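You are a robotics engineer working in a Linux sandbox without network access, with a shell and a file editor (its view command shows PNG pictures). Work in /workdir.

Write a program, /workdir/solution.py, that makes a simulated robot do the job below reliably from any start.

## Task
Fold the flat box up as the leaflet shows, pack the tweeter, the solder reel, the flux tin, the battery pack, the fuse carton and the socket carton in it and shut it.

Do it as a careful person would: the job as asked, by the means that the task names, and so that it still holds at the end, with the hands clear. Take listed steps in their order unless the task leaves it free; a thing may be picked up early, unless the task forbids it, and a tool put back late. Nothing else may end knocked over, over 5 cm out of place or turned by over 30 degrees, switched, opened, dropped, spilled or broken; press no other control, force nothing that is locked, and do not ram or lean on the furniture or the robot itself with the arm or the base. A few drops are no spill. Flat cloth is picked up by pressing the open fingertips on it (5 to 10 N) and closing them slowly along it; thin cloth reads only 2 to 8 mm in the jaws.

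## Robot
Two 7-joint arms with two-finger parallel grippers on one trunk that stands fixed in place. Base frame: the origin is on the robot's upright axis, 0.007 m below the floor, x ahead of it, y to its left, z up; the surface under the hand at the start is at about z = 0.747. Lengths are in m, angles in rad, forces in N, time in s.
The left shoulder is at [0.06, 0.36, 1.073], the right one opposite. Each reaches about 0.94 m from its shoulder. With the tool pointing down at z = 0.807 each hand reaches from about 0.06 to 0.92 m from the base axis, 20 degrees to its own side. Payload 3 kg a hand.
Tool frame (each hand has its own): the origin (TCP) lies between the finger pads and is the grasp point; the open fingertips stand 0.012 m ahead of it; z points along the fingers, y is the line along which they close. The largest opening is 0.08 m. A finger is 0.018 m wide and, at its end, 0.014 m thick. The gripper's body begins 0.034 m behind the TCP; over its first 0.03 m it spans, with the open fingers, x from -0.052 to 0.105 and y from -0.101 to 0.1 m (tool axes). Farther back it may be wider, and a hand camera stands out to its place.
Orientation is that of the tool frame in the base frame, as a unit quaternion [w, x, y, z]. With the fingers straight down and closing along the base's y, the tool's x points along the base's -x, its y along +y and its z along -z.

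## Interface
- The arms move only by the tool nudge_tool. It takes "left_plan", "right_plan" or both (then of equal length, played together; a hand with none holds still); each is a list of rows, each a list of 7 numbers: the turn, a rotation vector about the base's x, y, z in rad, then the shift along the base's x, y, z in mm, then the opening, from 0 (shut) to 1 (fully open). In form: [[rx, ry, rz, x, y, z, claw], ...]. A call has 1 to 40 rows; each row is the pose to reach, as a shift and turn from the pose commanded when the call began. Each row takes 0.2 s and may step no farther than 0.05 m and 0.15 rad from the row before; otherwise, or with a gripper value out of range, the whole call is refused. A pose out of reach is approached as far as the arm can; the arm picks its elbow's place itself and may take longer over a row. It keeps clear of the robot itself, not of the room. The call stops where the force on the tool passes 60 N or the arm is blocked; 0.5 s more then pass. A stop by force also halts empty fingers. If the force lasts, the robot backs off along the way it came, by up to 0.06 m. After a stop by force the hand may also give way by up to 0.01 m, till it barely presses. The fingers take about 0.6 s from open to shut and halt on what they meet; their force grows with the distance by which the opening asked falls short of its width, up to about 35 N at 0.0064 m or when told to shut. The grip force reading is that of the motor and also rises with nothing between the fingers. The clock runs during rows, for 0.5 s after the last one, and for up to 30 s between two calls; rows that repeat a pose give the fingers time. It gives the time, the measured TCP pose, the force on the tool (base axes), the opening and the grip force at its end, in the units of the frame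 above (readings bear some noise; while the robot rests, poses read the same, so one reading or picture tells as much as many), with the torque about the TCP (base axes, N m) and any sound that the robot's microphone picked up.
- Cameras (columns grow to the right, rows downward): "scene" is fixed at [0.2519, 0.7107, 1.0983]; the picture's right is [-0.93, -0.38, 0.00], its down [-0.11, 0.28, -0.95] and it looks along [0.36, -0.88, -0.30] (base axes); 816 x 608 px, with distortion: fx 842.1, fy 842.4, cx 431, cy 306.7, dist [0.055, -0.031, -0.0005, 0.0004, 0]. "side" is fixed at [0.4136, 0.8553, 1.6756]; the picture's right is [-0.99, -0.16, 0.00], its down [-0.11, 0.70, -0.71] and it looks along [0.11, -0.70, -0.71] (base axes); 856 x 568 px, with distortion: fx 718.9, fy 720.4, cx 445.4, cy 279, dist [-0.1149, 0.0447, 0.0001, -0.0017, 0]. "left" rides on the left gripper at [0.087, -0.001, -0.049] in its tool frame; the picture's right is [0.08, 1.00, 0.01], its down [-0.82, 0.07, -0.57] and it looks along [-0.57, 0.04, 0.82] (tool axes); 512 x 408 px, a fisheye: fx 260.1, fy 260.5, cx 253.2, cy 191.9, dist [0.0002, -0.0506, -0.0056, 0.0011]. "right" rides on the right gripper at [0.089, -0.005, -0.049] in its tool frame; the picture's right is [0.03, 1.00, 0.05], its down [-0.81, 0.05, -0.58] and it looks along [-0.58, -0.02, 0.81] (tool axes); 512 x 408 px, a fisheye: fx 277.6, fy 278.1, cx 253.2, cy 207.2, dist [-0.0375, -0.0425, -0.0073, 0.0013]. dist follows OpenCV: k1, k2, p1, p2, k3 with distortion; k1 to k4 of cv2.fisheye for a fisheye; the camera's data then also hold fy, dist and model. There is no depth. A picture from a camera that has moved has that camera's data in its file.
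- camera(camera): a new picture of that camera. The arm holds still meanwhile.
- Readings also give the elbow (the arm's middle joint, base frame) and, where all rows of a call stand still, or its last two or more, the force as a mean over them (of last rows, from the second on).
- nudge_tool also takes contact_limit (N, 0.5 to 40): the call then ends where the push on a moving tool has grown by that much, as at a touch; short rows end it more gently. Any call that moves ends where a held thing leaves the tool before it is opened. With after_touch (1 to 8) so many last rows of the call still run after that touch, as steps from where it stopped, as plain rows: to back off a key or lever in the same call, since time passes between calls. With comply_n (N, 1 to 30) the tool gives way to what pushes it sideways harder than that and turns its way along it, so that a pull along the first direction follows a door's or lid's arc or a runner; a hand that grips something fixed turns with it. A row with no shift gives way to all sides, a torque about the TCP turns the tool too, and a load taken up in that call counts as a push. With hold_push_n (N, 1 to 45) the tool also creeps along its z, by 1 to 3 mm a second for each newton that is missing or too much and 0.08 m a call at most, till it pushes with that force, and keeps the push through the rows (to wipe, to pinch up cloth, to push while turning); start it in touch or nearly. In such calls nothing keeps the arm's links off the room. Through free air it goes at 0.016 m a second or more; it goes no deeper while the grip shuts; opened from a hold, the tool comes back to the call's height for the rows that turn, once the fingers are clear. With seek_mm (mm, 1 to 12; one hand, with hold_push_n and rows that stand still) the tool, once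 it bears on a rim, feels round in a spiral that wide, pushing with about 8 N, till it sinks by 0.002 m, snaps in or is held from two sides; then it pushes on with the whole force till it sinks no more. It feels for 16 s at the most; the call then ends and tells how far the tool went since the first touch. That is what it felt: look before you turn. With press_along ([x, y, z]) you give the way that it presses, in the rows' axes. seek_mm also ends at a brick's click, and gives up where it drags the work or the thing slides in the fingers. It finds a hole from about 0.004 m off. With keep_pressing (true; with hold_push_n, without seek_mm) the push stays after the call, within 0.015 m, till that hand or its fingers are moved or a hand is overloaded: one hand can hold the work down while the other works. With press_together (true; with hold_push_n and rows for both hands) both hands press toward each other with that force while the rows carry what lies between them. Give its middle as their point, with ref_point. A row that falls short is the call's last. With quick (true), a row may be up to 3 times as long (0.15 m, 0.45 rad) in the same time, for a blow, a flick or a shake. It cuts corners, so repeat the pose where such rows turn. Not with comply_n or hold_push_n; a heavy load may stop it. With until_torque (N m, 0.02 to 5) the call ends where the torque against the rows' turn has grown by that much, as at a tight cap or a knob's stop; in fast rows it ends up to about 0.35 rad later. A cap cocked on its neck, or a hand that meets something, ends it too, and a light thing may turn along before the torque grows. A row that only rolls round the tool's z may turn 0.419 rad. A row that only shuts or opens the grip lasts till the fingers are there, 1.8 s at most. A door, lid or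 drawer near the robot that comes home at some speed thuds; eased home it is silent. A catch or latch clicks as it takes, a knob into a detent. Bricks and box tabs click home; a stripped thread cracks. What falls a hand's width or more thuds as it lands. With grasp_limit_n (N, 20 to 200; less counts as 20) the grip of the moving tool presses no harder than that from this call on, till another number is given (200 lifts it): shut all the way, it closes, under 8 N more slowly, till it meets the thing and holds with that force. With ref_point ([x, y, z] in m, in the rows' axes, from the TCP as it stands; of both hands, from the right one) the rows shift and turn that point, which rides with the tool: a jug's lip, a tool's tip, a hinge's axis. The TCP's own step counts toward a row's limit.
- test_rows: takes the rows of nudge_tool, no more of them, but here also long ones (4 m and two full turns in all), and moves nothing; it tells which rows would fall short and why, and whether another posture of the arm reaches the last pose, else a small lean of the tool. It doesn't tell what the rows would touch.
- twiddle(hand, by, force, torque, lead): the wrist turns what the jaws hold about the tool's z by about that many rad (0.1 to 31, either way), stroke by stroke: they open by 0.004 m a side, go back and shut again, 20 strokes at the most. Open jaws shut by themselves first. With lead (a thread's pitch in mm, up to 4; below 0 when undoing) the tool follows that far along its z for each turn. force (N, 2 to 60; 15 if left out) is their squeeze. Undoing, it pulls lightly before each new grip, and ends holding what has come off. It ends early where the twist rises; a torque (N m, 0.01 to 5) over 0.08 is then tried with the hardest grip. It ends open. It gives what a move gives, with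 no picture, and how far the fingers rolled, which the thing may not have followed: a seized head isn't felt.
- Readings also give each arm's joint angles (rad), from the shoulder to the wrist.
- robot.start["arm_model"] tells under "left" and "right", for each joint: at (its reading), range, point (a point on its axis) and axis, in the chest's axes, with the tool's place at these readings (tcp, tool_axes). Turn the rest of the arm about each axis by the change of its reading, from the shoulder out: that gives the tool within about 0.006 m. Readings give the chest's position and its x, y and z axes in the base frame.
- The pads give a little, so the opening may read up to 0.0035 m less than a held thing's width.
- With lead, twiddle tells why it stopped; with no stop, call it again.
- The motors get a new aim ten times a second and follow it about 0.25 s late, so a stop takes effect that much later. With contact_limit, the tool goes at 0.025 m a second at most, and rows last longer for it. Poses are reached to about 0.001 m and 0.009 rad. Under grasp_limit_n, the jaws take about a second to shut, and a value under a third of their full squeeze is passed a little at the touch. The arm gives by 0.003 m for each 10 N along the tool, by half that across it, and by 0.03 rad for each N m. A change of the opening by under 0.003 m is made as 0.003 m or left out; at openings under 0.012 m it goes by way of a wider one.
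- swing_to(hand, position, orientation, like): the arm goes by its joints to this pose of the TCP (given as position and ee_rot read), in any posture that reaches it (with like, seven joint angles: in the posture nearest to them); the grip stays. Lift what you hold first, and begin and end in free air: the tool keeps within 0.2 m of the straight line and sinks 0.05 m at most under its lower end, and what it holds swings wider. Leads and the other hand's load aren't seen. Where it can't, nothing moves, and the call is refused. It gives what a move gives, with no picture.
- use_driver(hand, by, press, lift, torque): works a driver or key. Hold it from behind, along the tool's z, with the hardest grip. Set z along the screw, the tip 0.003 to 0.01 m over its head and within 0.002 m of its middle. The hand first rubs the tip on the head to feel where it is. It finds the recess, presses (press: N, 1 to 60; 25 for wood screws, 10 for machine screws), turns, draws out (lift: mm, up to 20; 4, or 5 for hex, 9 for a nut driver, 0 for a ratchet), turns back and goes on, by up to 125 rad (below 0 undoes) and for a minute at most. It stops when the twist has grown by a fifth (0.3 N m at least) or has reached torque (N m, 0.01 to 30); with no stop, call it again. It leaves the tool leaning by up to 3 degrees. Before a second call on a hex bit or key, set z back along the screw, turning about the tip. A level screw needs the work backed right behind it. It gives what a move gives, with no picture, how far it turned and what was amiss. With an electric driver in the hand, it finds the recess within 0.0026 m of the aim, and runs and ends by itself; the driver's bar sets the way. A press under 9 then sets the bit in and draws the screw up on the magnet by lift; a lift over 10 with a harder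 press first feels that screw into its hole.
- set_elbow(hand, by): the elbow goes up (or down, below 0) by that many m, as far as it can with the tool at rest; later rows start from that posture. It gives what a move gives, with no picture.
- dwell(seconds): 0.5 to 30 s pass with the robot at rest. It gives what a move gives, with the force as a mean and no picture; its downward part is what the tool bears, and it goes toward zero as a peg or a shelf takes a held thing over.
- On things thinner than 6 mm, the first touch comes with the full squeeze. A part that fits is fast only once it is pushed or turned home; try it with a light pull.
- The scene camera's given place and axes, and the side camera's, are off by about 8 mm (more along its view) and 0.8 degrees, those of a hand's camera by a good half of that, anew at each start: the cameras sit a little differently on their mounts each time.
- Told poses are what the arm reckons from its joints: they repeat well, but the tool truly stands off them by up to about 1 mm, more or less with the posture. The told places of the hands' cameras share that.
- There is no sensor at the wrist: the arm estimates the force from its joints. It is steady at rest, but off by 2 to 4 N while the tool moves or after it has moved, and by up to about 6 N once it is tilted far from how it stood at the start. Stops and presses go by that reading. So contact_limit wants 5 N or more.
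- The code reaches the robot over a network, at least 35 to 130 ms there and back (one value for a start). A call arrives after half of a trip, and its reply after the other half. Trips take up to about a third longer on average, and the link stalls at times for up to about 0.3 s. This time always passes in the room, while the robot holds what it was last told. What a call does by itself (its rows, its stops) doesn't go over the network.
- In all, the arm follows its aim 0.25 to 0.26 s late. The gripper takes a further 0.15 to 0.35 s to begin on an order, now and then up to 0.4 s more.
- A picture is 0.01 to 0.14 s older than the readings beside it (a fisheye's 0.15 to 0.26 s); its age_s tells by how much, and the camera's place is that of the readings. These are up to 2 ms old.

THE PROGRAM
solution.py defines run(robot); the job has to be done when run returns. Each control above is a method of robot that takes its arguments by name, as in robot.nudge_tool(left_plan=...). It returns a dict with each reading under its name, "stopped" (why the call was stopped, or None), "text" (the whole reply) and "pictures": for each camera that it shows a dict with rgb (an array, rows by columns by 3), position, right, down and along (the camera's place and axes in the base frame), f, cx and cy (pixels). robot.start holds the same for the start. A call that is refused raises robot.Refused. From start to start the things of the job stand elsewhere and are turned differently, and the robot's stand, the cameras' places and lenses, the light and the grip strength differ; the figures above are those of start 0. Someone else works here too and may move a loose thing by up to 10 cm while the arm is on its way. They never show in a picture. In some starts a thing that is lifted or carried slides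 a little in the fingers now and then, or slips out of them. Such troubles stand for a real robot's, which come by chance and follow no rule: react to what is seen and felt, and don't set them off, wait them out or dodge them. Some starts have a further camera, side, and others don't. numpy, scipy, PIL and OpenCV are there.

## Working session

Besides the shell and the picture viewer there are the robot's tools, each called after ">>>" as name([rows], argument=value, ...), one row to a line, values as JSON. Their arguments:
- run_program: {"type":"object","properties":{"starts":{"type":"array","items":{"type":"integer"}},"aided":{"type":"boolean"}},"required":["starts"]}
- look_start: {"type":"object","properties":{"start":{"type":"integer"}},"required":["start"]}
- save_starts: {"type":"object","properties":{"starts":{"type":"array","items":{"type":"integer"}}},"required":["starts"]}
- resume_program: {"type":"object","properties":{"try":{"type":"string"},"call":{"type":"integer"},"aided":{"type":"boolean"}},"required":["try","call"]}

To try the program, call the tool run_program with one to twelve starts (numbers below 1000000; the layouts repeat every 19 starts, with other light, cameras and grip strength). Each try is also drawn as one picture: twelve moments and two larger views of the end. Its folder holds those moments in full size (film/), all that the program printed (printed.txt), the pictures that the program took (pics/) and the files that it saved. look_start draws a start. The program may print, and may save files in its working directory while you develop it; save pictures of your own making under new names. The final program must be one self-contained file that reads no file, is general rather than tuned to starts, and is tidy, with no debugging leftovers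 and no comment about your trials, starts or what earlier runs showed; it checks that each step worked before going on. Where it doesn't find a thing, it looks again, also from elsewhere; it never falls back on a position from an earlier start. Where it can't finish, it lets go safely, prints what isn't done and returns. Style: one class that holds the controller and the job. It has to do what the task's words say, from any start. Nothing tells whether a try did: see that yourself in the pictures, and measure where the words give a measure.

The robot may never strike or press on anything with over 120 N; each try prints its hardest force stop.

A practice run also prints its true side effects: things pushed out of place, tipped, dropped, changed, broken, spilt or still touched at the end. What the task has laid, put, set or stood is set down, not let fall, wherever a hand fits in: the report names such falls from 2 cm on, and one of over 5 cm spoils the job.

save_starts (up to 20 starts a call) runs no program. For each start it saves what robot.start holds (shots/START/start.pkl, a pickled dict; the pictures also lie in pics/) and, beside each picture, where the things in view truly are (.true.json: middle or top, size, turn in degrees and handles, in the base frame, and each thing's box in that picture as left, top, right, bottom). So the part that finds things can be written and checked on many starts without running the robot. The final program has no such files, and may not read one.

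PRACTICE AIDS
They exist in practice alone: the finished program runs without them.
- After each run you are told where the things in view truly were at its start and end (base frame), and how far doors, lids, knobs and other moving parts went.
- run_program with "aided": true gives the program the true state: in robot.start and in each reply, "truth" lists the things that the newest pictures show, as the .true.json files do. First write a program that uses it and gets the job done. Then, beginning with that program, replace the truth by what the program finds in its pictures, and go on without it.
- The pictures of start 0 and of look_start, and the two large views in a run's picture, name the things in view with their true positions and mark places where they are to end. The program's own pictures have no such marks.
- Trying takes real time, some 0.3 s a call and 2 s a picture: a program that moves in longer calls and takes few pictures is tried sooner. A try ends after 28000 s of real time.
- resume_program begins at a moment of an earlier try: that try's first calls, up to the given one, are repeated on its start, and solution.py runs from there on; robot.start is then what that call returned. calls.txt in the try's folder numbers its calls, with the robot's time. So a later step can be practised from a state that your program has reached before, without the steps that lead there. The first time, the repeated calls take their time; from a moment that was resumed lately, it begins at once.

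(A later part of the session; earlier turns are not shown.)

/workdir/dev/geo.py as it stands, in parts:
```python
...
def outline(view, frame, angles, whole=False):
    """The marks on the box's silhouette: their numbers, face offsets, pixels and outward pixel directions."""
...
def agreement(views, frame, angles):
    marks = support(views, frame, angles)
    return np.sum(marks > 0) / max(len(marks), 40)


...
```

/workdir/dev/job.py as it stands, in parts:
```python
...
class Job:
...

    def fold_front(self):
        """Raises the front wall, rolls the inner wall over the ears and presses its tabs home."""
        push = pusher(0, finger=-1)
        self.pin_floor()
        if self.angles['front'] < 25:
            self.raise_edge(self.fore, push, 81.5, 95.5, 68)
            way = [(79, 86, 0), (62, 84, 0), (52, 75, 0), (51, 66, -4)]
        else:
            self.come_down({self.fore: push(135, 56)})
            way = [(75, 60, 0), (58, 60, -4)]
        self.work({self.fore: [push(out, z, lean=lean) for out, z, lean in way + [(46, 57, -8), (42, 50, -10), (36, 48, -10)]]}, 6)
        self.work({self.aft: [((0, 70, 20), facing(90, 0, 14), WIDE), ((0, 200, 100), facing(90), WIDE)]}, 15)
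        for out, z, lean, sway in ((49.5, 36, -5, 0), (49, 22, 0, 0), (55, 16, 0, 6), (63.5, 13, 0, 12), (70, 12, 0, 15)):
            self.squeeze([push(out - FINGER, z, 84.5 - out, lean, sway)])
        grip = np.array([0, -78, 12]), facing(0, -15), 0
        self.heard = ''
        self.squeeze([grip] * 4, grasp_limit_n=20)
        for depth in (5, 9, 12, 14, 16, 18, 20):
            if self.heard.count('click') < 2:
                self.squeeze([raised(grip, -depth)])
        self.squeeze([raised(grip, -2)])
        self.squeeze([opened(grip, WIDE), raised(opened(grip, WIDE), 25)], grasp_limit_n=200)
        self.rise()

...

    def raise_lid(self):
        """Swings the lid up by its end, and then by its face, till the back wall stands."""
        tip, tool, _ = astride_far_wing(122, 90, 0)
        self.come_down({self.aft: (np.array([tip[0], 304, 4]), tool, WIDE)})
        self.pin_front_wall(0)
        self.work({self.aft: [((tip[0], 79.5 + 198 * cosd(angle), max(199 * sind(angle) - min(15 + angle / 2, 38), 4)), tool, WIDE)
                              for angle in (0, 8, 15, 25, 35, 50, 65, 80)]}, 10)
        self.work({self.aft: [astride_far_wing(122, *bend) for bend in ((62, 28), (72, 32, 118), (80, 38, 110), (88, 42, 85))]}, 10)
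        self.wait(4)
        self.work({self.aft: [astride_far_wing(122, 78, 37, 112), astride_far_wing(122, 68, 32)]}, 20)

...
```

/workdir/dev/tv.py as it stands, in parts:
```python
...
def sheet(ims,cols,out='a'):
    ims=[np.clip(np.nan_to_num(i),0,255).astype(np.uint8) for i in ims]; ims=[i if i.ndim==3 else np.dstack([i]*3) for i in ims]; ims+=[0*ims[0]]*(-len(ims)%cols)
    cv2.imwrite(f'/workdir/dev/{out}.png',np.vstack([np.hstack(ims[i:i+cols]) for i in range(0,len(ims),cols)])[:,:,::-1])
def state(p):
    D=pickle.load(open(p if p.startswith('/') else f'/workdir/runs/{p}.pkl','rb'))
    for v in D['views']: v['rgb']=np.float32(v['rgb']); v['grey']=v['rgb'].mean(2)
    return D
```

>>> run_program(starts=[18,6,13], aided=true)

```text
start 18: the program ran to its end; ended at 1196 s after 663 calls; force stops 1, the hardest at 66 N; side effects: none; picture: runs/063_start18/film.png
truly, at the start (base frame, m): flat box middle [0.567, 0.058, 0.739], turned 137.0 degrees; tweeter middle [0.49, 0.313, 0.748], turned 67.0 degrees; flat box inside top [0.566, 0.057, 0.74], turned 137.0 degrees; solder reel middle [0.658, -0.327, 0.747], turned -33.0 degrees; flux tin middle [0.739, -0.335, 0.746], turned -22.0 degrees; battery pack middle [0.755, 0.306, 0.745], turned -126.0 degrees; fuse carton middle [0.659, 0.33, 0.746], turned 45.0 degrees; socket carton middle [0.495, -0.378, 0.748], turned 42.0 degrees; flat box left lid wing middle [0.507, -0.167, 0.739], turned to 0.0 degrees (shut 90.0, open 0.0); flat box left back ear middle [0.583, -0.099, 0.739], turned to 0.0 degrees (shut 90.0, open 0.0); flat box right front ear middle [0.552, 0.217, 0.739], turned to -0.0 degrees (shut 90.0, open 0.0); blue jack plug middle [0.565, 0.419, 0.744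], turned 172.0 degrees; flat box inner wall middle [0.673, 0.172, 0.739], turned to -0.0 degrees (shut 90.0, open 0.0); flat box lid middle [0.429, -0.091, 0.739], turned to -0.0 degrees (shut 90.0, open 0.0); flat box wall top middle [0.656, 0.153, 0.739], turned to -0.0 degrees (shut 90.0, open 0.0); flat box left side middle [0.654, -0.023, 0.739], turned to 0.0 degrees (shut 90.0, open 0.0)
truly, at the end (base frame, m): flat box middle [0.556, 0.022, 0.739], turned -177.0 degrees; tweeter middle [0.507, -0.004, 0.751], turned 92.0 degrees; flat box inside top [0.556, 0.02, 0.74], turned -177.0 degrees; solder reel middle [0.604, 0.002, 0.75], turned -42.0 degrees; flux tin middle [0.557, -0.019, 0.749], turned -18.0 degrees; battery pack middle [0.555, 0.044, 0.748], turned -177.0 degrees; fuse carton middle [0.495, 0.041, 0.749], turned 3.0 degrees; socket carton middle [0.611, 0.048, 0.751], turned 3.0 degrees; flat box lid flap middle [0.564, -0.103, 0.907], turned to 92.5 degrees (shut 90.0, open 0.0); flat box left lid wing middle [0.673, -0.11, 0.832], turned to -16.7 degrees (shut 90.0, open 0.0); flat box lid middle [0.564, -0.112, 0.83], turned to 63.0 degrees (shut 90.0, open 0.0); flat box wall top middle [0.551, 0.1, 0.785], turned to 74.1 degrees (shut 90.0, open 0.0); flat box front wall middle [0.551, 0.104, 0.761], turned to 89.6 degrees (shut 90.0, open 0.0); flat box inner wall middle [0.552, 0.097, 0.763], turned to 104.7 degrees (shut 90.0, open 0.0); flat box right front ear middle [0.483, 0.096, 0.762], turned to 89.9 degrees (shut 90.0, open 0.0); flat box left front ear middle [0.62, 0.104, 0.762], turned to 89.9 degrees (shut 90.0, open 0.0)
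truly, parts that move: flat box left lid wing turns from 90 (shut) to 0 (open) degrees: 0 at the start, -61.6 to 102.6 on the way, -16.7 at the end; flat box left back ear turns from 90 (shut) to 0 (open) degrees: 0 at the start, -18.9 to 158.7 on the way, 103.1 at the end; flat box right front ear turns from 90 (shut) to 0 (open) degrees: -0 at the start, -23 to 137.9 on the way, 89.9 at the end; flat box inner wall turns from 90 (shut) to 0 (open) degrees: -0 at the start, -0 to 110 on the way, 104.7 at the end; flat box lid turns from 90 (shut) to 0 (open) degrees: -0 at the start, -0 to 121.6 on the way, 63 at the end; flat box wall top turns from 90 (shut) to 0 (open) degrees: -0 at the start, -0 to 98 on the way, 74.1 at the end; flat box left side turns from 90 (shut) to 0 (open) degrees: 0 at the start, 0 to 144.4 on the way, 88.2 at the end; flat box right side turns from 90 (shut) to 0 (open) degrees: 0 at the start, 0 to 146.1 on the way, 88.2 at the end
[ 465.5 -616.   737.3  185. ] [509.   30.  737.3 185. ]
Setback in moving the box within reach: stopped in row 25 (right hand): the force on the tool passed its limit at 66 N (the readings are from after the stop); the commanded pose is now the measured one
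Carrying the battery pack: stopped in row 6 (left hand): the force on the tool changed by as much as was asked; the commanded pose now lies on the row's line, as far along as the tool got

start 6: the program ran to its end; ended at 753 s after 435 calls; force stops 5, the hardest at 60 N; side effects: none; picture: runs/063_start6/film.png
truly, at the start (base frame, m): flat box middle [0.477, -0.091, 0.751], turned 160.0 degrees; tweeter middle [0.518, -0.49, 0.761], turned -19.0 degrees; flat box inside top [0.476, -0.092, 0.753], turned 160.0 degrees; solder reel middle [0.521, 0.14, 0.759], turned 51.0 degrees; flux tin middle [0.355, -0.452, 0.758], turned -35.0 degrees; battery pack middle [0.656, 0.144, 0.758], turned -45.0 degrees; fuse carton middle [0.471, 0.292, 0.759], turned -41.0 degrees; socket carton middle [0.631, -0.309, 0.76], turned 160.0 degrees; flat box wall top middle [0.522, 0.032, 0.751], turned to -0.0 degrees (shut 90.0, open 0.0); flat box inner wall middle [0.53, 0.055, 0.751], turned to 0.0 degrees (shut 90.0, open 0.0); flat box front wall middle [0.513, 0.007, 0.751], turned to -0.0 degrees (shut 90.0, open 0.0); flat box right front ear middle [0.402, 0.051, 0.751], turned to -0.0 degrees (shut 90.0, open 0.0); flat box left lid wing middle [0.508, -0.322, 0.751], turned to 0.0 degrees (shut 90.0, open 0.0); flat box lid middle [0.406, -0.281, 0.751], turned to -0.0 degrees (shut 90.0, open 0.0); flat box lid flap middle [0.374, -0.37, 0.751], turned to 0.0 degrees (shut 90.0, open 0.0); flat box right side middle [0.365, -0.049, 0.751], turned to 0.0 degrees (shut 90.0, open 0.0)
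truly, at the end (base frame, m): flat box middle [0.429, 0.037, 0.751], turned 176.0 degrees; tweeter middle [0.518, -0.49, 0.761], turned -19.0 degrees; flat box inside top [0.429, 0.035, 0.753], turned 176.0 degrees; solder reel middle [0.586, 0.262, 0.759], turned 55.0 degrees; flux tin middle [0.563, -0.412, 0.758], turned -26.0 degrees; battery pack middle [0.656, 0.144, 0.758], turned -45.0 degrees; fuse carton middle [0.474, 0.336, 0.759], turned -3.0 degrees; socket carton middle [0.631, -0.309, 0.76], turned 160.0 degrees; flat box wall top middle [0.435, 0.115, 0.796], turned to 84.9 degrees (shut 90.0, open 0.0); flat box inner wall middle [0.435, 0.111, 0.775], turned to 94.1 degrees (shut 90.0, open 0.0); flat box front wall middle [0.435, 0.119, 0.774], turned to 89.4 degrees (shut 90.0, open 0.0); flat box left front ear middle [0.503, 0.11, 0.774], turned to 89.6 degrees (shut 90.0, open 0.0); flat box right front ear middle [0.367, 0.12, 0.774], turned to 89.6 degrees (shut 90.0, open 0.0); flat box lid flap middle [0.41, -0.24, 0.834], turned to 9.2 degrees (shut 90.0, open 0.0); flat box left lid wing middle [0.524, -0.168, 0.789], turned to -0.0 degrees (shut 90.0, open 0.0); flat box left side middle [0.526, 0.03, 0.774], turned to 89.0 degrees (shut 90.0, open 0.0)
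truly, parts that move: flat box wall top turns from 90 (shut) to 0 (open) degrees: -0 at the start, -0 to 98.3 on the way, 84.9 at the end; flat box inner wall turns from 90 (shut) to 0 (open) degrees: 0 at the start, 0 to 109.2 on the way, 94.1 at the end; flat box front wall turns from 90 (shut) to 0 (open) degrees: -0 at the start, -0 to 92.3 on the way, 89.4 at the end; flat box right front ear turns from 90 (shut) to 0 (open) degrees: -0 at the start, -13.7 to 139.1 on the way, 89.6 at the end; flat box left lid wing turns from 90 (shut) to 0 (open) degrees: 0 at the start, -2.6 to 3 on the way, -0 at the end; flat box lid turns from 90 (shut) to 0 (open) degrees: -0 at the start, -0.1 to 43.4 on the way, 26.1 at the end; flat box lid flap turns from 90 (shut) to 0 (open) degrees: 0 at the start, 0 to 26.4 on the way, 9.2 at the end; flat box right side turns from 90 (shut) to 0 (open) degrees: 0 at the start, 0 to 142.9 on the way, 89 at the end
[ 286.4 -583.6  750.1  176. ] [429.3  30.  750.1 176. ]
Setback in moving the solder reel aside: the solder reel was missed
Setback in raising the back wall: stopped in row 5 (left hand): the force on the tool passed its limit at 60 N (the readings are from after the stop); the commanded pose is now the measured one
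Setback in raising the back wall: stopped in row 6 (left hand): the force on the tool passed its limit at 60 N (the readings are from after the stop); the commanded pose is now the measured one
Setback in raising the back wall: stopped in row 6 (left hand): the force on the tool passed its limit at 60 N (the readings are from after the stop); the commanded pose is now the measured one
Setback in raising the back wall: stopped in row 5 (left hand): the force on the tool passed its limit at 60 N (the readings are from after the stop); the commanded pose is now the measured one
Setback in raising the back wall: stopped in row 6 (left hand): the force on the tool passed its limit at 60 N (the readings are from after the stop); the commanded pose is now the measured one
raising the back wall failed

start 13: the program ran to its end; ended at 571 s after 338 calls; force stops 1, the hardest at 71 N; side effects: none; picture: runs/063_start13/film.png
truly, at the start (base frame, m): flat box middle [0.555, 0.038, 0.732], turned -12.0 degrees; tweeter middle [0.694, -0.28, 0.742], turned 163.0 degrees; flat box inside top [0.555, 0.04, 0.733], turned -12.0 degrees; solder reel middle [0.801, 0.329, 0.741], turned -79.0 degrees; flux tin middle [0.443, 0.279, 0.74], turned 2.0 degrees; battery pack middle [0.51, 0.425, 0.739], turned 175.0 degrees; fuse carton middle [0.558, -0.332, 0.74], turned 123.0 degrees; socket carton middle [0.635, -0.416, 0.741], turned 57.0 degrees; flat box left lid wing middle [0.491, 0.263, 0.732], turned to 0.0 degrees (shut 90.0, open 0.0); flat box lid middle [0.597, 0.237, 0.732], turned to 0.0 degrees (shut 90.0, open 0.0); flat box lid flap middle [0.617, 0.33, 0.732], turned to 0.0 degrees (shut 90.0, open 0.0); flat box right front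 ear middle [0.649, -0.091, 0.732], turned to -0.0 degrees (shut 90.0, open 0.0); flat box inner wall middle [0.523, -0.114, 0.732], turned to 0.0 degrees (shut 90.0, open 0.0); flat box left back ear middle [0.46, 0.165, 0.732], turned to 0.0 degrees (shut 90.0, open 0.0); flat box wall top middle [0.528, -0.089, 0.732], turned to -0.0 degrees (shut 90.0, open 0.0); flat box back wall middle [0.577, 0.14, 0.732], turned to -0.0 degrees (shut 90.0, open 0.0)
truly, at the end (base frame, m): flat box middle [0.503, -0.047, 0.732], turned 5.0 degrees; tweeter middle [0.704, -0.288, 0.742], turned 159.0 degrees; flat box inside top [0.503, -0.045, 0.734], turned 5.0 degrees; solder reel middle [0.801, 0.329, 0.741], turned -79.0 degrees; flux tin middle [0.419, 0.447, 0.74], turned 16.0 degrees; battery pack middle [0.51, 0.425, 0.739], turned 175.0 degrees; fuse carton middle [0.575, -0.36, 0.74], turned 179.0 degrees; socket carton middle [0.635, -0.416, 0.741], turned 57.0 degrees; flat box inner wall middle [0.515, -0.168, 0.77], turned to 52.8 degrees (shut 90.0, open 0.0); flat box wall top middle [0.516, -0.173, 0.746], turned to 42.4 degrees (shut 90.0, open 0.0); flat box front wall middle [0.513, -0.15, 0.738], turned to 14.3 degrees (shut 90.0, open 0.0); flat box right front ear middle [0.583, -0.124, 0.758], turned to 78.0 degrees (shut 90.0, open 0.0); flat box left front ear middle [0.44, -0.137, 0.759], turned to 79.2 degrees (shut 90.0, open 0.0); flat box right side middle [0.602, -0.037, 0.755], turned to 83.4 degrees (shut 90.0, open 0.0); flat box left side middle [0.404, -0.056, 0.754], turned to 81.3 degrees (shut 90.0, open 0.0); flat box right back ear middle [0.593, 0.066, 0.754], turned to -2.1 degrees (shut 90.0, open 0.0)
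truly, parts that move: flat box left lid wing turns from 90 (shut) to 0 (open) degrees: 0 at the start, 0 to 0.2 on the way, 0.2 at the end; flat box lid turns from 90 (shut) to 0 (open) degrees: 0 at the start, -0.4 to 0.6 on the way, 0 at the end; flat box lid flap turns from 90 (shut) to 0 (open) degrees: 0 at the start, 0 to 0.4 on the way, 0.4 at the end; flat box right front ear turns from 90 (shut) to 0 (open) degrees: -0 at the start, -15.6 to 136.7 on the way, 78 at the end; flat box inner wall turns from 90 (shut) to 0 (open) degrees: 0 at the start, 0 to 102.4 on the way, 52.8 at the end; flat box left back ear turns from 90 (shut) to 0 (open) degrees: 0 at the start, -10.7 to 0 on the way, -0.9 at the end; flat box wall top turns from 90 (shut) to 0 (open) degrees: -0 at the start, -0 to 98 on the way, 42.4 at the end; flat box back wall turns from 90 (shut) to 0 (open) degrees: -0 at the start, -1.1 to 0.5 on the way, -1.1 at the end
[ 468.7 -540.6  731.   186. ] [509.3 -90.  731.  366. ]
Setback in moving the flux tin aside: stopped in row 6 (left hand): the force on the tool changed by as much as was asked; the commanded pose now lies on the row's line, as far along as the tool got
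Setback in locking the front wall: stopped in row 2 (right hand): the force on the tool passed its limit at 71 N (the readings are from after the stop); the commanded pose is now the measured one
Setback in moving the box within reach: stopped in row 5 (right hand): the force on the tool changed by as much as was asked; the commanded pose now lies on the row's line, as far along as the tool got
Setback in moving the box within reach: stopped in row 6 (right hand): the force on the tool changed by as much as was asked; the commanded pose now lies on the row's line, as far along as the tool got
Setback in moving the box within reach: stopped in row 5 (right hand): the force on the tool changed by as much as was asked; the commanded pose now lies on the row's line, as far along as the tool got
Setback in moving the box within reach: stopped in row 5 (right hand): the force on the tool changed by as much as was asked; the commanded pose now lies on the row's line, as far along as the tool got
Setback in moving the box within reach: stopped in row 5 (right hand): the force on the tool changed by as much as was asked; the commanded pose now lies on the row's line, as far along as the tool got
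Setback in moving the box within reach: stopped in row 5 (right hand): the force on the tool changed by as much as was asked; the commanded pose now lies on the row's line, as far along as the tool got
moving the box within reach failed
```

```bash
cd /workdir/dev; cut -c1-130 ../runs/063_start13/rep.txt | head -14; ./L 063_start13 175 300 | grep -v "hover\|pin:" | sed 's/ l\[[^]]*\] f\[[^]]*\]\( g79\)\?//; s/fold_front/ff/; s/ fe.=[0-9]*//g; s/ s.=[0-9]*//g' | head -70
```

```text
24 32s #0 1.00 b[1. 3. 1.] y0 
  ! 36 lower ['stopped in row 6 (left hand): the force on the tool changed by as much as was asked; the c']
91 139s #1 1.00 b[1. 2. 1.] y0 
117 192s #2 1.00 b[0. 2. 1.] y-0 s+=42/42
142 240s #3 1.00 b[0. 1. 1.] y0 s-=49/47
158 271s #4 0.97 b[1. 2. 1.] y1 s+=81/80 s-=83/82
173 300s #5 0.00 b[-0. 2. 1.] y-0 fe+=80/82
193 334s #6 0.00 b[-1. 1. 1.] y-0 fe-=78/78
  ! 249 fold_front ['stopped in row 2 (right hand): the force on the tool passed its limit at 71 N (the reading']
  ! 251 look_from ['heard: thud']
255 441s #7 0.87 b[4. 0. 1.] y-1 in=50/83 to=45/70 fr=42/79
  ! 293 lower ['stopped in row 5 (right hand): the force on the tool changed by as much as was asked; the ']
  ! 300 lower ['stopped in row 6 (right hand): the force on the tool changed by as much as was asked; the ']
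  ! 307 lower ['stopped in row 5 (right hand): the force on the tool changed by as much as was asked; the ']
188 fold_ear:605 r[-59 -59 25] f[-1 -4 -1] g0 b[-1 1 1] y-0
189 fold_ear:606 b[-1 1 1] y-0
190 fold_ear:607 r[-64 -106 84] f[-1 -1 -0] g0 b[-1 1 1] y-0
191 rise:214 r[-65 -106 110] f[-1 -1 -1] g10 b[-1 1 1] y-0
208 raise_edge:545 r[1 -199 2] f[-1 -10 -1] g21 b[0 2 1] y-0
209 raise_edge:547 r[5 -198 2] f[-1 -7 1] g22 b[-1 3 1] y-0 to=2 fr=4
210 raise_edge:547 r[5 -197 2] f[-2 -8 -1] g22 b[-1 3 1] y-0 in=3 to=4 fr=6
211 raise_edge:552 r[0 -134 80] f[-3 -3 -1] g22 b[-1 3 1] y-0 in=8 to=9 fr=64
212 ff:623 r[-1 -93 46] f[1 -15 16] g79 b[-1 3 1] y-0 in=21 to=58 fr=92
213 ff:624 r[-2 -88 44] f[-0 -4 13] b[-1 8 1] y1 to=62
214 ff:626 r[-1 -67 36] f[-2 -1 3] g35 b[-1 2 1] y1 in=17 to=96 fr=91
215 ff:626 r[-1 -65 25] f[-1 1 5] g35 b[-1 2 1] y1 in=34 to=98
216 ff:626 r[-1 -69 19] f[-1 -1 6] g28 b[-1 -0 1] y-0 in=48
217 ff:626 r[-2 -73 17] f[-2 -1 9] g22 b[-1 -0 1] y1 in=61
218 ff:626 r[-2 -76 17] f[-2 -3 9] g17 b[-2 -2 1] y1 in=86 to=80
219 ff:629 r[-2 -76 17] f[-1 -0 11] g17 b[-2 -2 1] y1 in=88
220 ff:632 r[-2 -76 17] f[4 -2 24] g17 b[-2 -2 1] y1
221 ff:632 r[-3 -76 14] f[1 -2 27] g17 b[-2 -2 1] y1 in=90 to=77
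222 ff:632 r[-3 -78 8] f[-2 -4 18] g15 b[-2 -2 1] y-0 in=98 to=73 fr=89
223 ff:632 r[-3 -78 8] f[0 -6 24] g15 b[-2 -2 1] y-0
224 ff:632 r[-3 -78 8] f[3 -6 29] g15 b[-2 -2 1] y-0
225 ff:632 r[-3 -78 8] f[5 -7 34] g15 b[-2 -2 1] y-0
226 ff:632 r[-4 -78 8] f[7 -8 39] g15 b[-2 -2 1] y-0
227 ff:633 r[-1 -78 10] f[-2 -2 1] g14 b[0 -1 3] y-0 t1 in=102 to=71
228 ff:634 r[-0 -78 37] f[-3 -1 -2] b[0 2 1] y-1 in=58 to=54 fr=52
229 rise:214 r[0 -78 109] f[-1 -2 -1] b[0 2 1] y-1
245 ff:623 r[0 -89 39] f[-1 -2 -0] b[0 2 1] y-0
246 ff:624 b[0 3 1] y-0
247 ff:626 r[-1 -67 34] f[-2 -2 2] g43 b[-0 22 1] y-0 in=82 to=31
248 ff:626 r[-1 -67 33] f[5 -5 24] g43 b[-0 22 1] y-0 to=35
249 ff:626 r[-4 -68 27] f[-1 -3 0] g28 b[-2 34 1] y-1 in=58 to=49 fr=44
250 rise:214 r[-4 -69 111] f[-2 1 -1] g38 b[-2 24 57] y-0 t11 in=52
256 close_up:341 r[-7 -104 131] f[-1 -2 1] b[3 2 1] y-1
262 take:391 r[-205 -142 6] f[-3 -2 2] g38 b[3 2 1] y-1
263 carry:406 r[-204 -142 39] f[-3 -3 -1] g38 b[3 2 1] y-1
264 carry:407 r[-215 -148 36] f[-1 -1 -1] g38 b[3 2 1] y-1
267 carry:416 r[-215 -148 31] f[-3 -1 -1] g50 b[3 2 1] y-1
268 carry:417 r[-215 -148 96] f[-2 -1 2] g50 b[3 2 1] y-1
269 close_up:341 r[-215 -148 131] f[-1 -4 0] b[3 2 1] y-1
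272 close_up:341 r[-234 -145 131] f[-2 -2 1] b[3 2 1] y-1
278 take:391 r[-105 -199 6] f[-2 -1 -0] g26 b[3 2 1] y-1
279 carry:406 r[-105 -199 44] f[-3 -1 -2] g26 b[3 2 1] y-1
280 carry:407 r[-92 -228 40] f[-1 0 0] g26 b[3 2 1] y-1
283 carry:416 r[-92 -228 31] f[-1 -1 0] g38 b[3 2 1] y-1
284 carry:417 r[-91 -228 95] f[-3 -1 -1] g38 b[3 2 1] y-1
285 close_up:341 r[-91 -227 131] f[-1 -1 -0] b[3 2 1] y-1
294 rise:214 r[0 -78 110] f[-1 -2 -2] g40 b[1 6 1] y-0
```

```bash
cd /workdir/dev; ls ../runs/063_start13/2[2-5]*.pkl ../runs/063_start18/6[0-9][0-9].pkl | xargs -n1 basename | tr '\n' ' '; cat > sv.py <<'E'
from tv import *
ims=[]
for a in sys.argv[1:]:
    a,*k=a.split(':'); D=state(a); print({k:f"{v:.0f}/{D['tangles'].get(k,999):.0f}" for k,v in D['angles'].items() if abs(v-D['tangles'].get(k,0))>8},round(agreement(D['views'],D['box'],D['angles']),2))
    for v in [D['views'][int(k[0])]] if k else D['views']:
        im=np.nan_to_num(v['rgb']).copy()
        for p in outline(v,D['box'],D['angles'])[2]: im[int(p[1]+.5),int(p[0]+.5)]=(255,0,0)
        ims.append(im[:360])
sheet(ims,min(len(ims),3) if len(ims)!=4 else 2)
E
python sv.py $(cd ../runs; ls 063_start13/23*.pkl | sed 's/.pkl/:0/') 063_start13/255:0 063_start18/663
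```

```text
234.pkl 24.pkl 255.pkl 618.pkl 626.pkl 640.pkl 663.pkl {} 0.96
{'front': '79/42', 'top': '70/45', 'inner': '83/50', 'front ear+': '89/79', 'front ear-': '89/79'} 0.87
{'top': '99/74', 'inner': '86/105', 'back': '88/28', 'lid': '86/63', 'wing+': '90/56', 'back ear-': '88/103', 'wing-': '91/-17'} 0.7
```

View /workdir/dev/a.png

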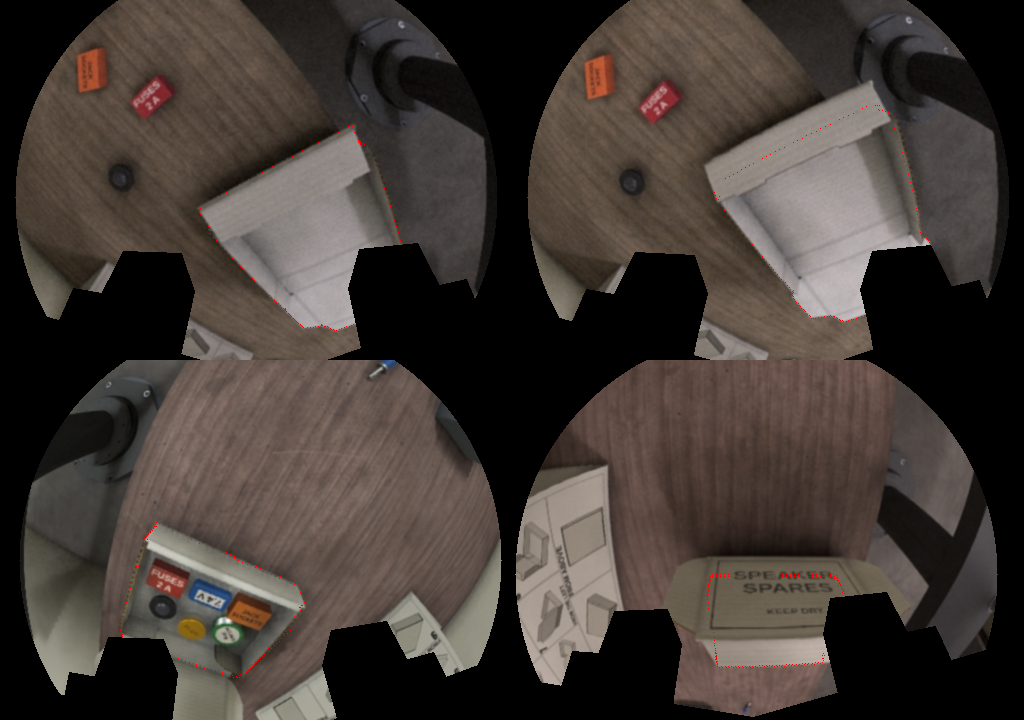

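```bash
cd /workdir/dev; cut -c1-110 ../runs/063_start6/rep.txt | tail -12; ./L 063_start6 290 435 | grep -v "hover\|pin:\|close_up\|carry\|take\|slide" | sed 's/raise_edge/re/' | head -42
```

```text
185 315s #6 0.00 b[0. 0. 1.] y0 s-=81/83 fe-=80/80
  ! 208 fold_front ['stopped in row 1 (left hand): the held thing left the tool; the commanded pose is now the
  ! 214 fold_front ['heard: click, click']
220 376s #7 0.96 b[-0. 2. 1.] y0 to=80/95 in=99/90 fr=89/87 fe+=90/89 s+=89/88 s-=89/87 fe-=90/90
234 404s #8 0.00 b[-0. 2. 1.] y0 be+=92/90
254 438s #9 0.00 b[-1. 2. 1.] y0 be-=91/88
  ! 293 raise_edge ['stopped in row 5 (left hand): the force on the tool passed its limit at 60 N (the reading
  ! 334 raise_edge ['stopped in row 6 (left hand): the force on the tool passed its limit at 60 N (the reading
  ! 350 raise_edge ['stopped in row 6 (left hand): the force on the tool passed its limit at 60 N (the reading
  ! 366 raise_edge ['stopped in row 5 (left hand): the force on the tool passed its limit at 60 N (the reading
  ! 432 raise_edge ['stopped in row 6 (left hand): the force on the tool passed its limit at 60 N (the reading
435 753s #10 0.00 b[ 1. -7. 1.] y-0 to=85/95 in=94/90 li=26/32 fl=9/0
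293 re:545 r[-121 294 2] f[1 -1 0] g22 b[-1 -5 1] y-0
294 rise:214 l[-1 -79 108] f[-2 -0 0] r[-121 295 110] f[-1 -1 0] g32 b[0 -6 1] y-0
310 re:545 l[-1 -80 48] f[5 -8 25] r[-119 289 3] f[2 5 2] g21 b[0 -4 1] y0 to=82 in=97
311 re:547 l[-2 -81 48] f[1 -9 25] r[-114 291 4] f[2 10 7] g22 b[1 -6 1] y0 w-=-1 fl=18
312 re:547 l[-1 -80 48] f[3 -8 26] r[-114 291 3] f[1 8 5] g22 b[0 -5 1] y-1 fl=26
313 re:552 l[-1 -80 48] f[3 -6 25] r[-114 263 83] f[1 1 1] g22 b[0 -5 1] y-1 fl=9
314 fold_back:656 l[-2 -80 48] f[3 -6 25] r[-115 278 102] f[2 -1 1] b[0 -5 1] y-1
315 fold_back:657 l[-2 -80 49] f[2 -6 25] r[-110 148 161] f[1 -1 -1] b[0 -5 1] y-1
316 fold_back:660 l[-2 -80 49] f[2 -6 25] r[-111 67 117] f[1 -1 1] b[0 -5 1] y-1
317 fold_back:661 l[-2 -80 49] f[2 -6 24] r[-110 315 240] f[1 -1 2] b[0 -5 1] y-1
318 rise:214 l[-0 -78 110] f[-1 1 -0] r[-111 314 239] f[2 -1 1] b[1 -3 1] y-1
334 re:545 r[-120 293 2] f[2 -1 1] g22 b[-0 -7 1] y-0
335 rise:214 l[-1 -80 109] f[-1 0 0] r[-120 294 109] f[1 1 0] g32 b[0 -8 1] y-0
350 re:545 r[-122 293 2] f[0 0 1] g22 b[-1 -5 1] y-0 to=85 in=94
351 rise:214 l[-1 -80 108] f[-1 -0 -0] r[-121 294 109] f[1 -1 -0] g32 b[-0 -7 1] y-0
366 re:545 r[-120 297 2] f[2 -1 1] g22 b[-1 -3 1] y-0
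367 rise:214 l[-1 -79 108] f[-1 -1 0] r[-120 297 109] f[1 -0 0] g32 b[-0 -5 1] y-0
418 rise:214 l[-0 -78 109] f[-1 -0 0] g19 r[-42 212 239] f[1 -2 1] b[-1 1 1] y0
432 re:545 l[-1 -81 49] f[5 -5 16] r[-121 293 2] f[1 -1 2] g22 b[-0 -6 1] y-0
433 rise:214 l[-0 -80 108] f[1 1 0] r[-120 295 110] f[1 -1 1] g32 b[1 -7 1] y-0
```

```bash
cd /workdir/dev; ./L 063_start6 254 311 | sed 's/raise_edge/re/' | head -42; ls ../runs/063_start6/2[5-9]*.pkl | xargs -n1 basename | tr '\n' ' '
```

```text
262 hover:202 l[1 -77 95] f[-1 -1 1] b[-0 1 1] y0
266 pin:517 l[-1 -77 49] f[1 0 22] b[-0 1 1] y0
267 hover:202 l[-1 -77 49] f[1 0 22] r[-119 300 95] f[2 -1 2] g22 b[-0 1 1] y0
270 re:545 l[-1 -78 48] f[2 -3 23] r[-120 288 3] f[-1 7 1] g21 b[-1 -1 1] y0 in=99
271 re:547 l[-1 -79 48] f[2 -5 23] r[-116 289 2] f[-1 7 2] g21 b[-1 -2 1] y0 w-=-2
272 re:547 l[-1 -80 48] f[1 -6 22] r[-116 288 2] f[-0 8 2] g21 b[-1 -3 1] y0
273 re:552 l[-1 -80 48] f[1 -5 22] r[-115 260 84] f[-1 5 3] g21 b[-1 -3 1] y0 w-=3
274 fold_back:656 l[-1 -79 48] f[0 -4 22] r[-115 277 102] f[0 -0 -1] b[-1 -2 1] y0
275 fold_back:657 l[-2 -79 48] f[-0 -3 22] r[-112 147 162] f[2 1 1] b[-1 -2 1] y0
276 fold_back:660 l[-2 -79 48] f[0 -3 22] r[-112 66 118] f[-0 -1 2] b[-1 -2 1] y0
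277 fold_back:661 l[-2 -79 48] f[-0 -3 22] r[-112 313 240] f[1 -1 1] b[-1 -2 1] y0
278 rise:214 l[0 -78 110] f[-2 0 2] r[-112 313 240] f[2 -1 2] b[-0 -0 1] y0
285 hover:202 l[-0 -77 95] f[0 -2 2] b[0 -0 1] y-0
289 pin:517 l[-0 -77 48] f[5 -1 25] b[0 -0 1] y-0
290 hover:202 l[-0 -77 48] f[6 -1 25] r[-119 300 95] f[1 -0 1] g22 b[0 -0 1] y-0
293 re:545 r[-121 294 2] f[1 -1 0] g22 b[-1 -5 1] y-0
294 rise:214 l[-1 -79 108] f[-2 -0 0] r[-121 295 110] f[-1 -1 0] g32 b[0 -6 1] y-0
301 hover:202 l[0 -78 95] f[0 -1 2] b[0 1 1] y0
306 pin:517 l[-0 -78 48] f[5 -1 22] b[0 1 1] y0
307 hover:202 l[-0 -78 48] f[5 -2 22] r[-119 301 95] f[2 -1 2] g22 b[0 1 1] y0
310 re:545 l[-1 -80 48] f[5 -8 25] r[-119 289 3] f[2 5 2] g21 b[0 -4 1] y0 to=82 in=97
311 re:547 l[-2 -81 48] f[1 -9 25] r[-114 291 4] f[2 10 7] g22 b[1 -6 1] y0 w-=-1 fl=18
254.pkl 261.pkl 284.pkl 
```

```bash
cd /workdir/dev; python - <<'E'
from tv import *
import os
for n in sorted(int(os.path.basename(f)[:-4]) for f in glob.glob('../runs/063_start6/[0-9]*.pkl')):
    if 255<n:
        D=state(f'063_start6/{n}'); print(n,D['box'],{k:round(v) for k,v in D['angles'].items() if k in('back','lid')})
E
python sv.py 063_start6/284:1 063_start6/300:1 063_start6/$(cd ../runs/063_start6; ls 32*.pkl | head -1 | sed 's/.pkl//'):1; ./L 063_start18 640 663 | grep -v "hover" | sed 's/raise_lid/rl/'
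```

```text
261 [448.7  25.5 750.  171. ] {'back': 0, 'lid': 0}
284 [449.3  26.6 750.  171.2] {'back': 14, 'lid': 39}
300 [450.5  32.5 750.  170.9] {'back': 3, 'lid': 27}
325 [449.9  36.5 750.1 170.3] {'back': 1, 'lid': 43}
340 [451.5  45.  750.1 170.2] {'back': -2, 'lid': 32}
356 [452.7  53.3 750.1 170.1] {'back': -2, 'lid': 31}
373 [454.3  58.1 750.1 169.8] {'back': 3, 'lid': 25}
411 [454.2  59.3 750.1 169.9] {'back': -2, 'lid': 31}
422 [429.4  30.3 750.1 176. ] {'back': 0, 'lid': 32}
435 [429.4  30.3 750.1 176. ] {'back': 0, 'lid': 32}
{'top': '95/80', 'inner': '90/99', 'back': '14/-0'} 0.94
{'top': '95/81'} 0.96
{'top': '95/82', 'flap': '0/9'} 0.92
647 pin:517 l[-0 -77 49] f[4 -1 18] b[1 1 2] y-0
648 rl:726 l[-0 -77 49] f[4 -1 19] r[-85 114 159] f[-1 1 -2] b[1 1 2] y-0 li=47
649 rl:728 l[-1 -77 49] f[5 -2 20] r[-85 31 107] f[-0 1 -0] b[1 1 2] y-0 li=83
650 rl:729 l[-1 -77 49] f[4 -1 18] b[1 1 2] y-0
651 rl:730 l[-1 -77 49] f[4 -2 18] r[-85 77 162] f[-0 -1 -2] b[1 1 2] y-0 li=67
652 shut:738 l[176 50 137] f[-1 1 -2] b[1 1 2] y-0
653 shut:740 l[171 49 137] f[0 2 -1] r[-85 77 162] f[1 1 -1] b[1 1 2] y-0
654 shut:741 l[133 50 138] f[2 -0 3] r[-50 77 162] f[-5 1 -1] b[1 2 2] y-0 li=80 ba=28 w+=56
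655 shut:742 l[135 -50 44] f[2 -10 8] r[-47 -25 76] f[3 7 18] b[3 3 2] y-0 w-=-26
656 shut:743 l[152 -47 40] f[-0 1 0] r[-58 -30 73] f[11 -0 18] b[2 3 2] y-0 w-=-31
657 shut:744 l[176 -43 56] f[1 1 -1] r[-60 -28 83] f[2 -4 8] b[2 3 2] y-0 w-=-32 li=117
658 shut:746 r[-60 -37 59] f[4 -5 25] b[2 3 2] y-0 w-=-62 li=122
659 shut:747 r[-60 -39 58] f[1 -9 22] b[2 3 2] y-0 in=105 to=74
660 rise:214 l[176 -44 110] f[1 1 0] r[-60 -31 110] f[-1 1 -2] b[3 8 2] y-1 be-=103
```

View /workdir/dev/a.png

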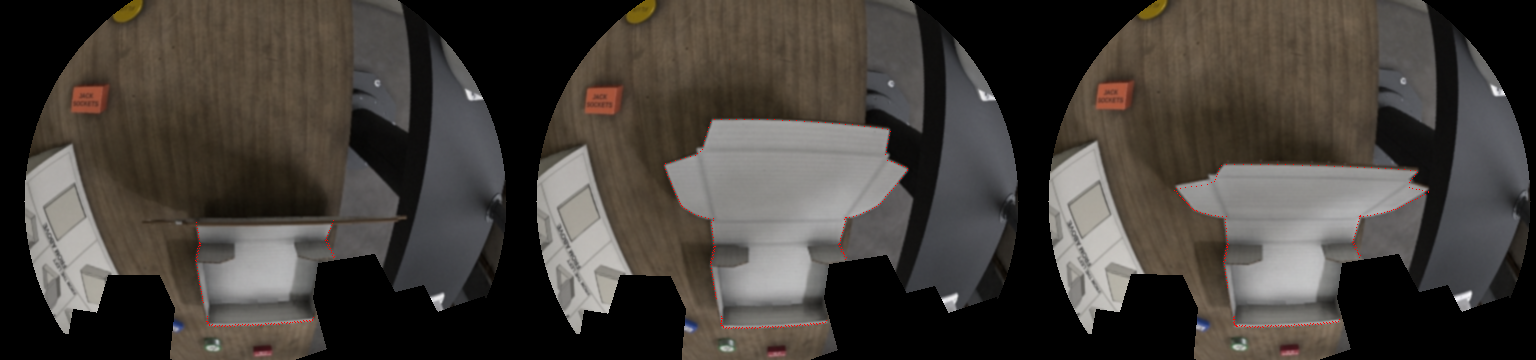

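```bash
cd /workdir/dev
grep -n "def close3" -A22 steps.py | cut -c1-220; grep -n "def wingpose" -A4 steps.py | cut -c1-220; ls ../runs/047*/ | head -5; grep -n "" ../runs/047*/printed.txt | tail -16 | cut -c1-200
```

```text
235:def close3(d):
236-    def E(u,h=12,r=198):
237-        p,R,g=straddle(-122,90,0); return (np.array([p[0],81.5+r*cosd(u)-2,199*sind(u)-h]),R,g)
238-    d.go(B=[E(0,-140,225),E(0,-40,225),E(0,-6,225)]); pinwall(d,-30)
239-    d.go(B=[E(0,-6,200)]+[E(u) for u in(8,15,25,35,50,65,80)],step=10); d.show('up','B')
240-    d.go(B=[straddle(-122,*w) for w in((62,28,138),(72,32,128),(80,38,122),(86,41,122))],step=10); d.show('127','B'); d.wait(2)
241-    d.go(B=[straddle(-122,*w) for w in((76,36),(68,32))],step=20); d.show('back','')
242-    d.go(F=[[-30,-78,70],([160,-100,120],ori(-100,15),80),wingpose(1,150,68,32)]); d.rebox(); lidangles(d)
243-    both=lambda way,**kw:d.go(F=[wingpose(1,*w) for w in way],B=[straddle(-w[0],*w[1:]) for w in way],**kw)
244-    both([(122,68,32)]); both([(85,68,32)],step=4); d.show('grip')
245-    for w in((72,48),(76,60),(80,72),(82,80),(85,82)):
246-        both([(85,*w)],step=8); d.show(f'{w}')
247-    d.pic('side')
248-    both([(100,85,82)],step=6); d.go(F=[wingpose(1,150,80,70)],B=[straddle(-100,85,82,122,0)]); d.show('rel','B')
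249-    d.go(B=[straddle(-100,90,90,122,0)],step=4); d.show('home','B');  d.go(B=[d.tip(d.B,False)-[0,0,4]],step=2); d.show('press','B'); d.wait(4)
250-    d.go(B=[d.tip(d.B,False)+[0,0,100]]); lidangles(d); d.wait(20); lidangles(d); d.pic('side')
184:def wingpose(s,x,b,l,S=122,n=20,lean=25,yaw=20):
185-    R=rot('z',-s*yaw)@ori(-90*s,lean*s); return (np.array([s*x,*lidpt(b,l,S,n)])-R@np.array([9,53.5,0.]),R,80)
186-def lidangles(d):
187-    t={}
188-    for c in('scene',): t.update({x['name']:x for x in d.r.camera(camera=c)['truth']})
calls.txt
film
film.png
joints.txt
pics
16:pinwall t=461 F[-30. -77.3 48.9] e[0. 0.7 7.9] f[ 7.2 -0.9 18.4] g80.0 box[0. 0. 1.] y180 t0 LID=5
17:up t=469 B[-85.3 113.8 184.6] e[ 0.4 -0.1 0.6] f[-1.9 1.3 -2.1] g80.0 box[0. 0. 1.] y180 t0 LID=22
18:127 t=473 B[-84.9 12.8 139.5] e[ 0.4 -0.1 1.1] f[ 0.7 1.1 -0.6] g80.0 box[0. 0. 1.] y180 t0 LID=35
19:back t=477 box[0. 0. 1.] y180 t0 LID=22
20:   lid 75.5 22.1 {'LW': 52.9, 'FLAP': 93.8, 'LID': 22.1, 'RW': 49.9, 'LBE': 93.7, 'LS': 88.8, 'RS': 88.7, 'BW': 75.6}
21:grip t=485 F[136.6 50.7 138.2] e[3. 1.3 0.9] f[10.7 -0.1 -0.6] g79.4 B[-51.2 77.8 162.6] e[-2.6 0.7 0.8] f[-7.7 -2.1 -1.6] g80.0 box[ 5. -5. 1.] y-178 t0 BW=73 LW=97 RW=110
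22:(72, 48) t=487 F[136.3 9.8 119.4] e[2.6 0.9 2. ] f[10.2 -0.8 2.9] g79.4 B[-50.8 36.2 146.9] e[-2.4 0.6 1.4] f[-6.6 1.2 1. ] g80.0 box[ 3. -5. 1.] y-178 t0 LID=40
23:(76, 60) t=488 F[137. -17.1 94.9] e[3.4 0.3 2. ] f[12.5 -2.6 1.3] g79.0 B[-51.8 9. 126.7] e[-3.8 1.7 3.2] f[-7.5 1.7 3.4] g80.0 box[ 1. -3. 1.] y-177 t0 LID=53 LW=100 RW=104
24:(80, 72) t=490 F[138.6 -36.2 63. ] e[ 4.9 -0.3 0.1] f[15. -3.4 -1.3] g78.8 B[-52.8 -11.7 99.7] e[-5.3 2. 4.4] f[-10.6 3.5 6.6] g80.2 box[-1. 3. 2.] y-175 t0 LID=64 RW=100
25:(82, 80) t=491 F[138.9 -42.8 42. ] e[ 5.2 -0.2 -0.2] f[14.5 -1.9 -2.1] g78.8 B[-53.2 -20.4 79.8] e[-6.1 1.6 4.5] f[-13.3 1.7 5.9] g80.2 box[-0. 7. 6.] y-173 t2 LID=76 LW=96
26:(85, 82) t=492 F[139.3 -46.5 31.2] e[ 5.6 -0.4 -0.5] f[16.5 -2.8 -2.1] g78.7 B[-53.3 -25.4 71.5] e[-6.4 1.1 6.3] f[-11.7 0.7 8.4] g80.0 box[-3. 6. 3.] y-173 t1 RW=98
27:rel t=494 B[-60. -24. 75.4] e[-0. 0.1 0.2] f[ 0.1 -1.3 -0.5] g80.0 box[-6. 7. 1.] y-173 t0 LBE=91 LID=78 LW=87
28:home t=497 B[-60.3 -31.7 48.9] e[-0.3 -0.2 0.9] f[-0.5 0.1 0. ] g80.0 box[-6. 6. 1.] y-173 t0 LID=89
29:press t=498 B[-60.2 -31.8 45.9] e[-0.2 -0.3 1.9] f[0.1 0.8 4.2] g80.0 box[-6. 6. 1.] y-173 t0 LID=90
30:   lid 88.5 90.6 {'LID': 90.6, 'WT': 80.2, 'RS': 90.0, 'LW': 87.5, 'RW': 87.6, 'LS': 89.4, 'RFE': 89.6, 'FLAP': 93.5, 'IW': 98.8, 'FW': 89.4}
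31:   lid 88.5 90.6 {'LID': 90.6, 'WT': 80.2, 'RS': 90.0, 'LW': 87.5, 'RW': 87.6, 'LS': 89.4, 'RFE': 89.6, 'FLAP': 93.5, 'IW': 98.8, 'FW': 89.4}
```

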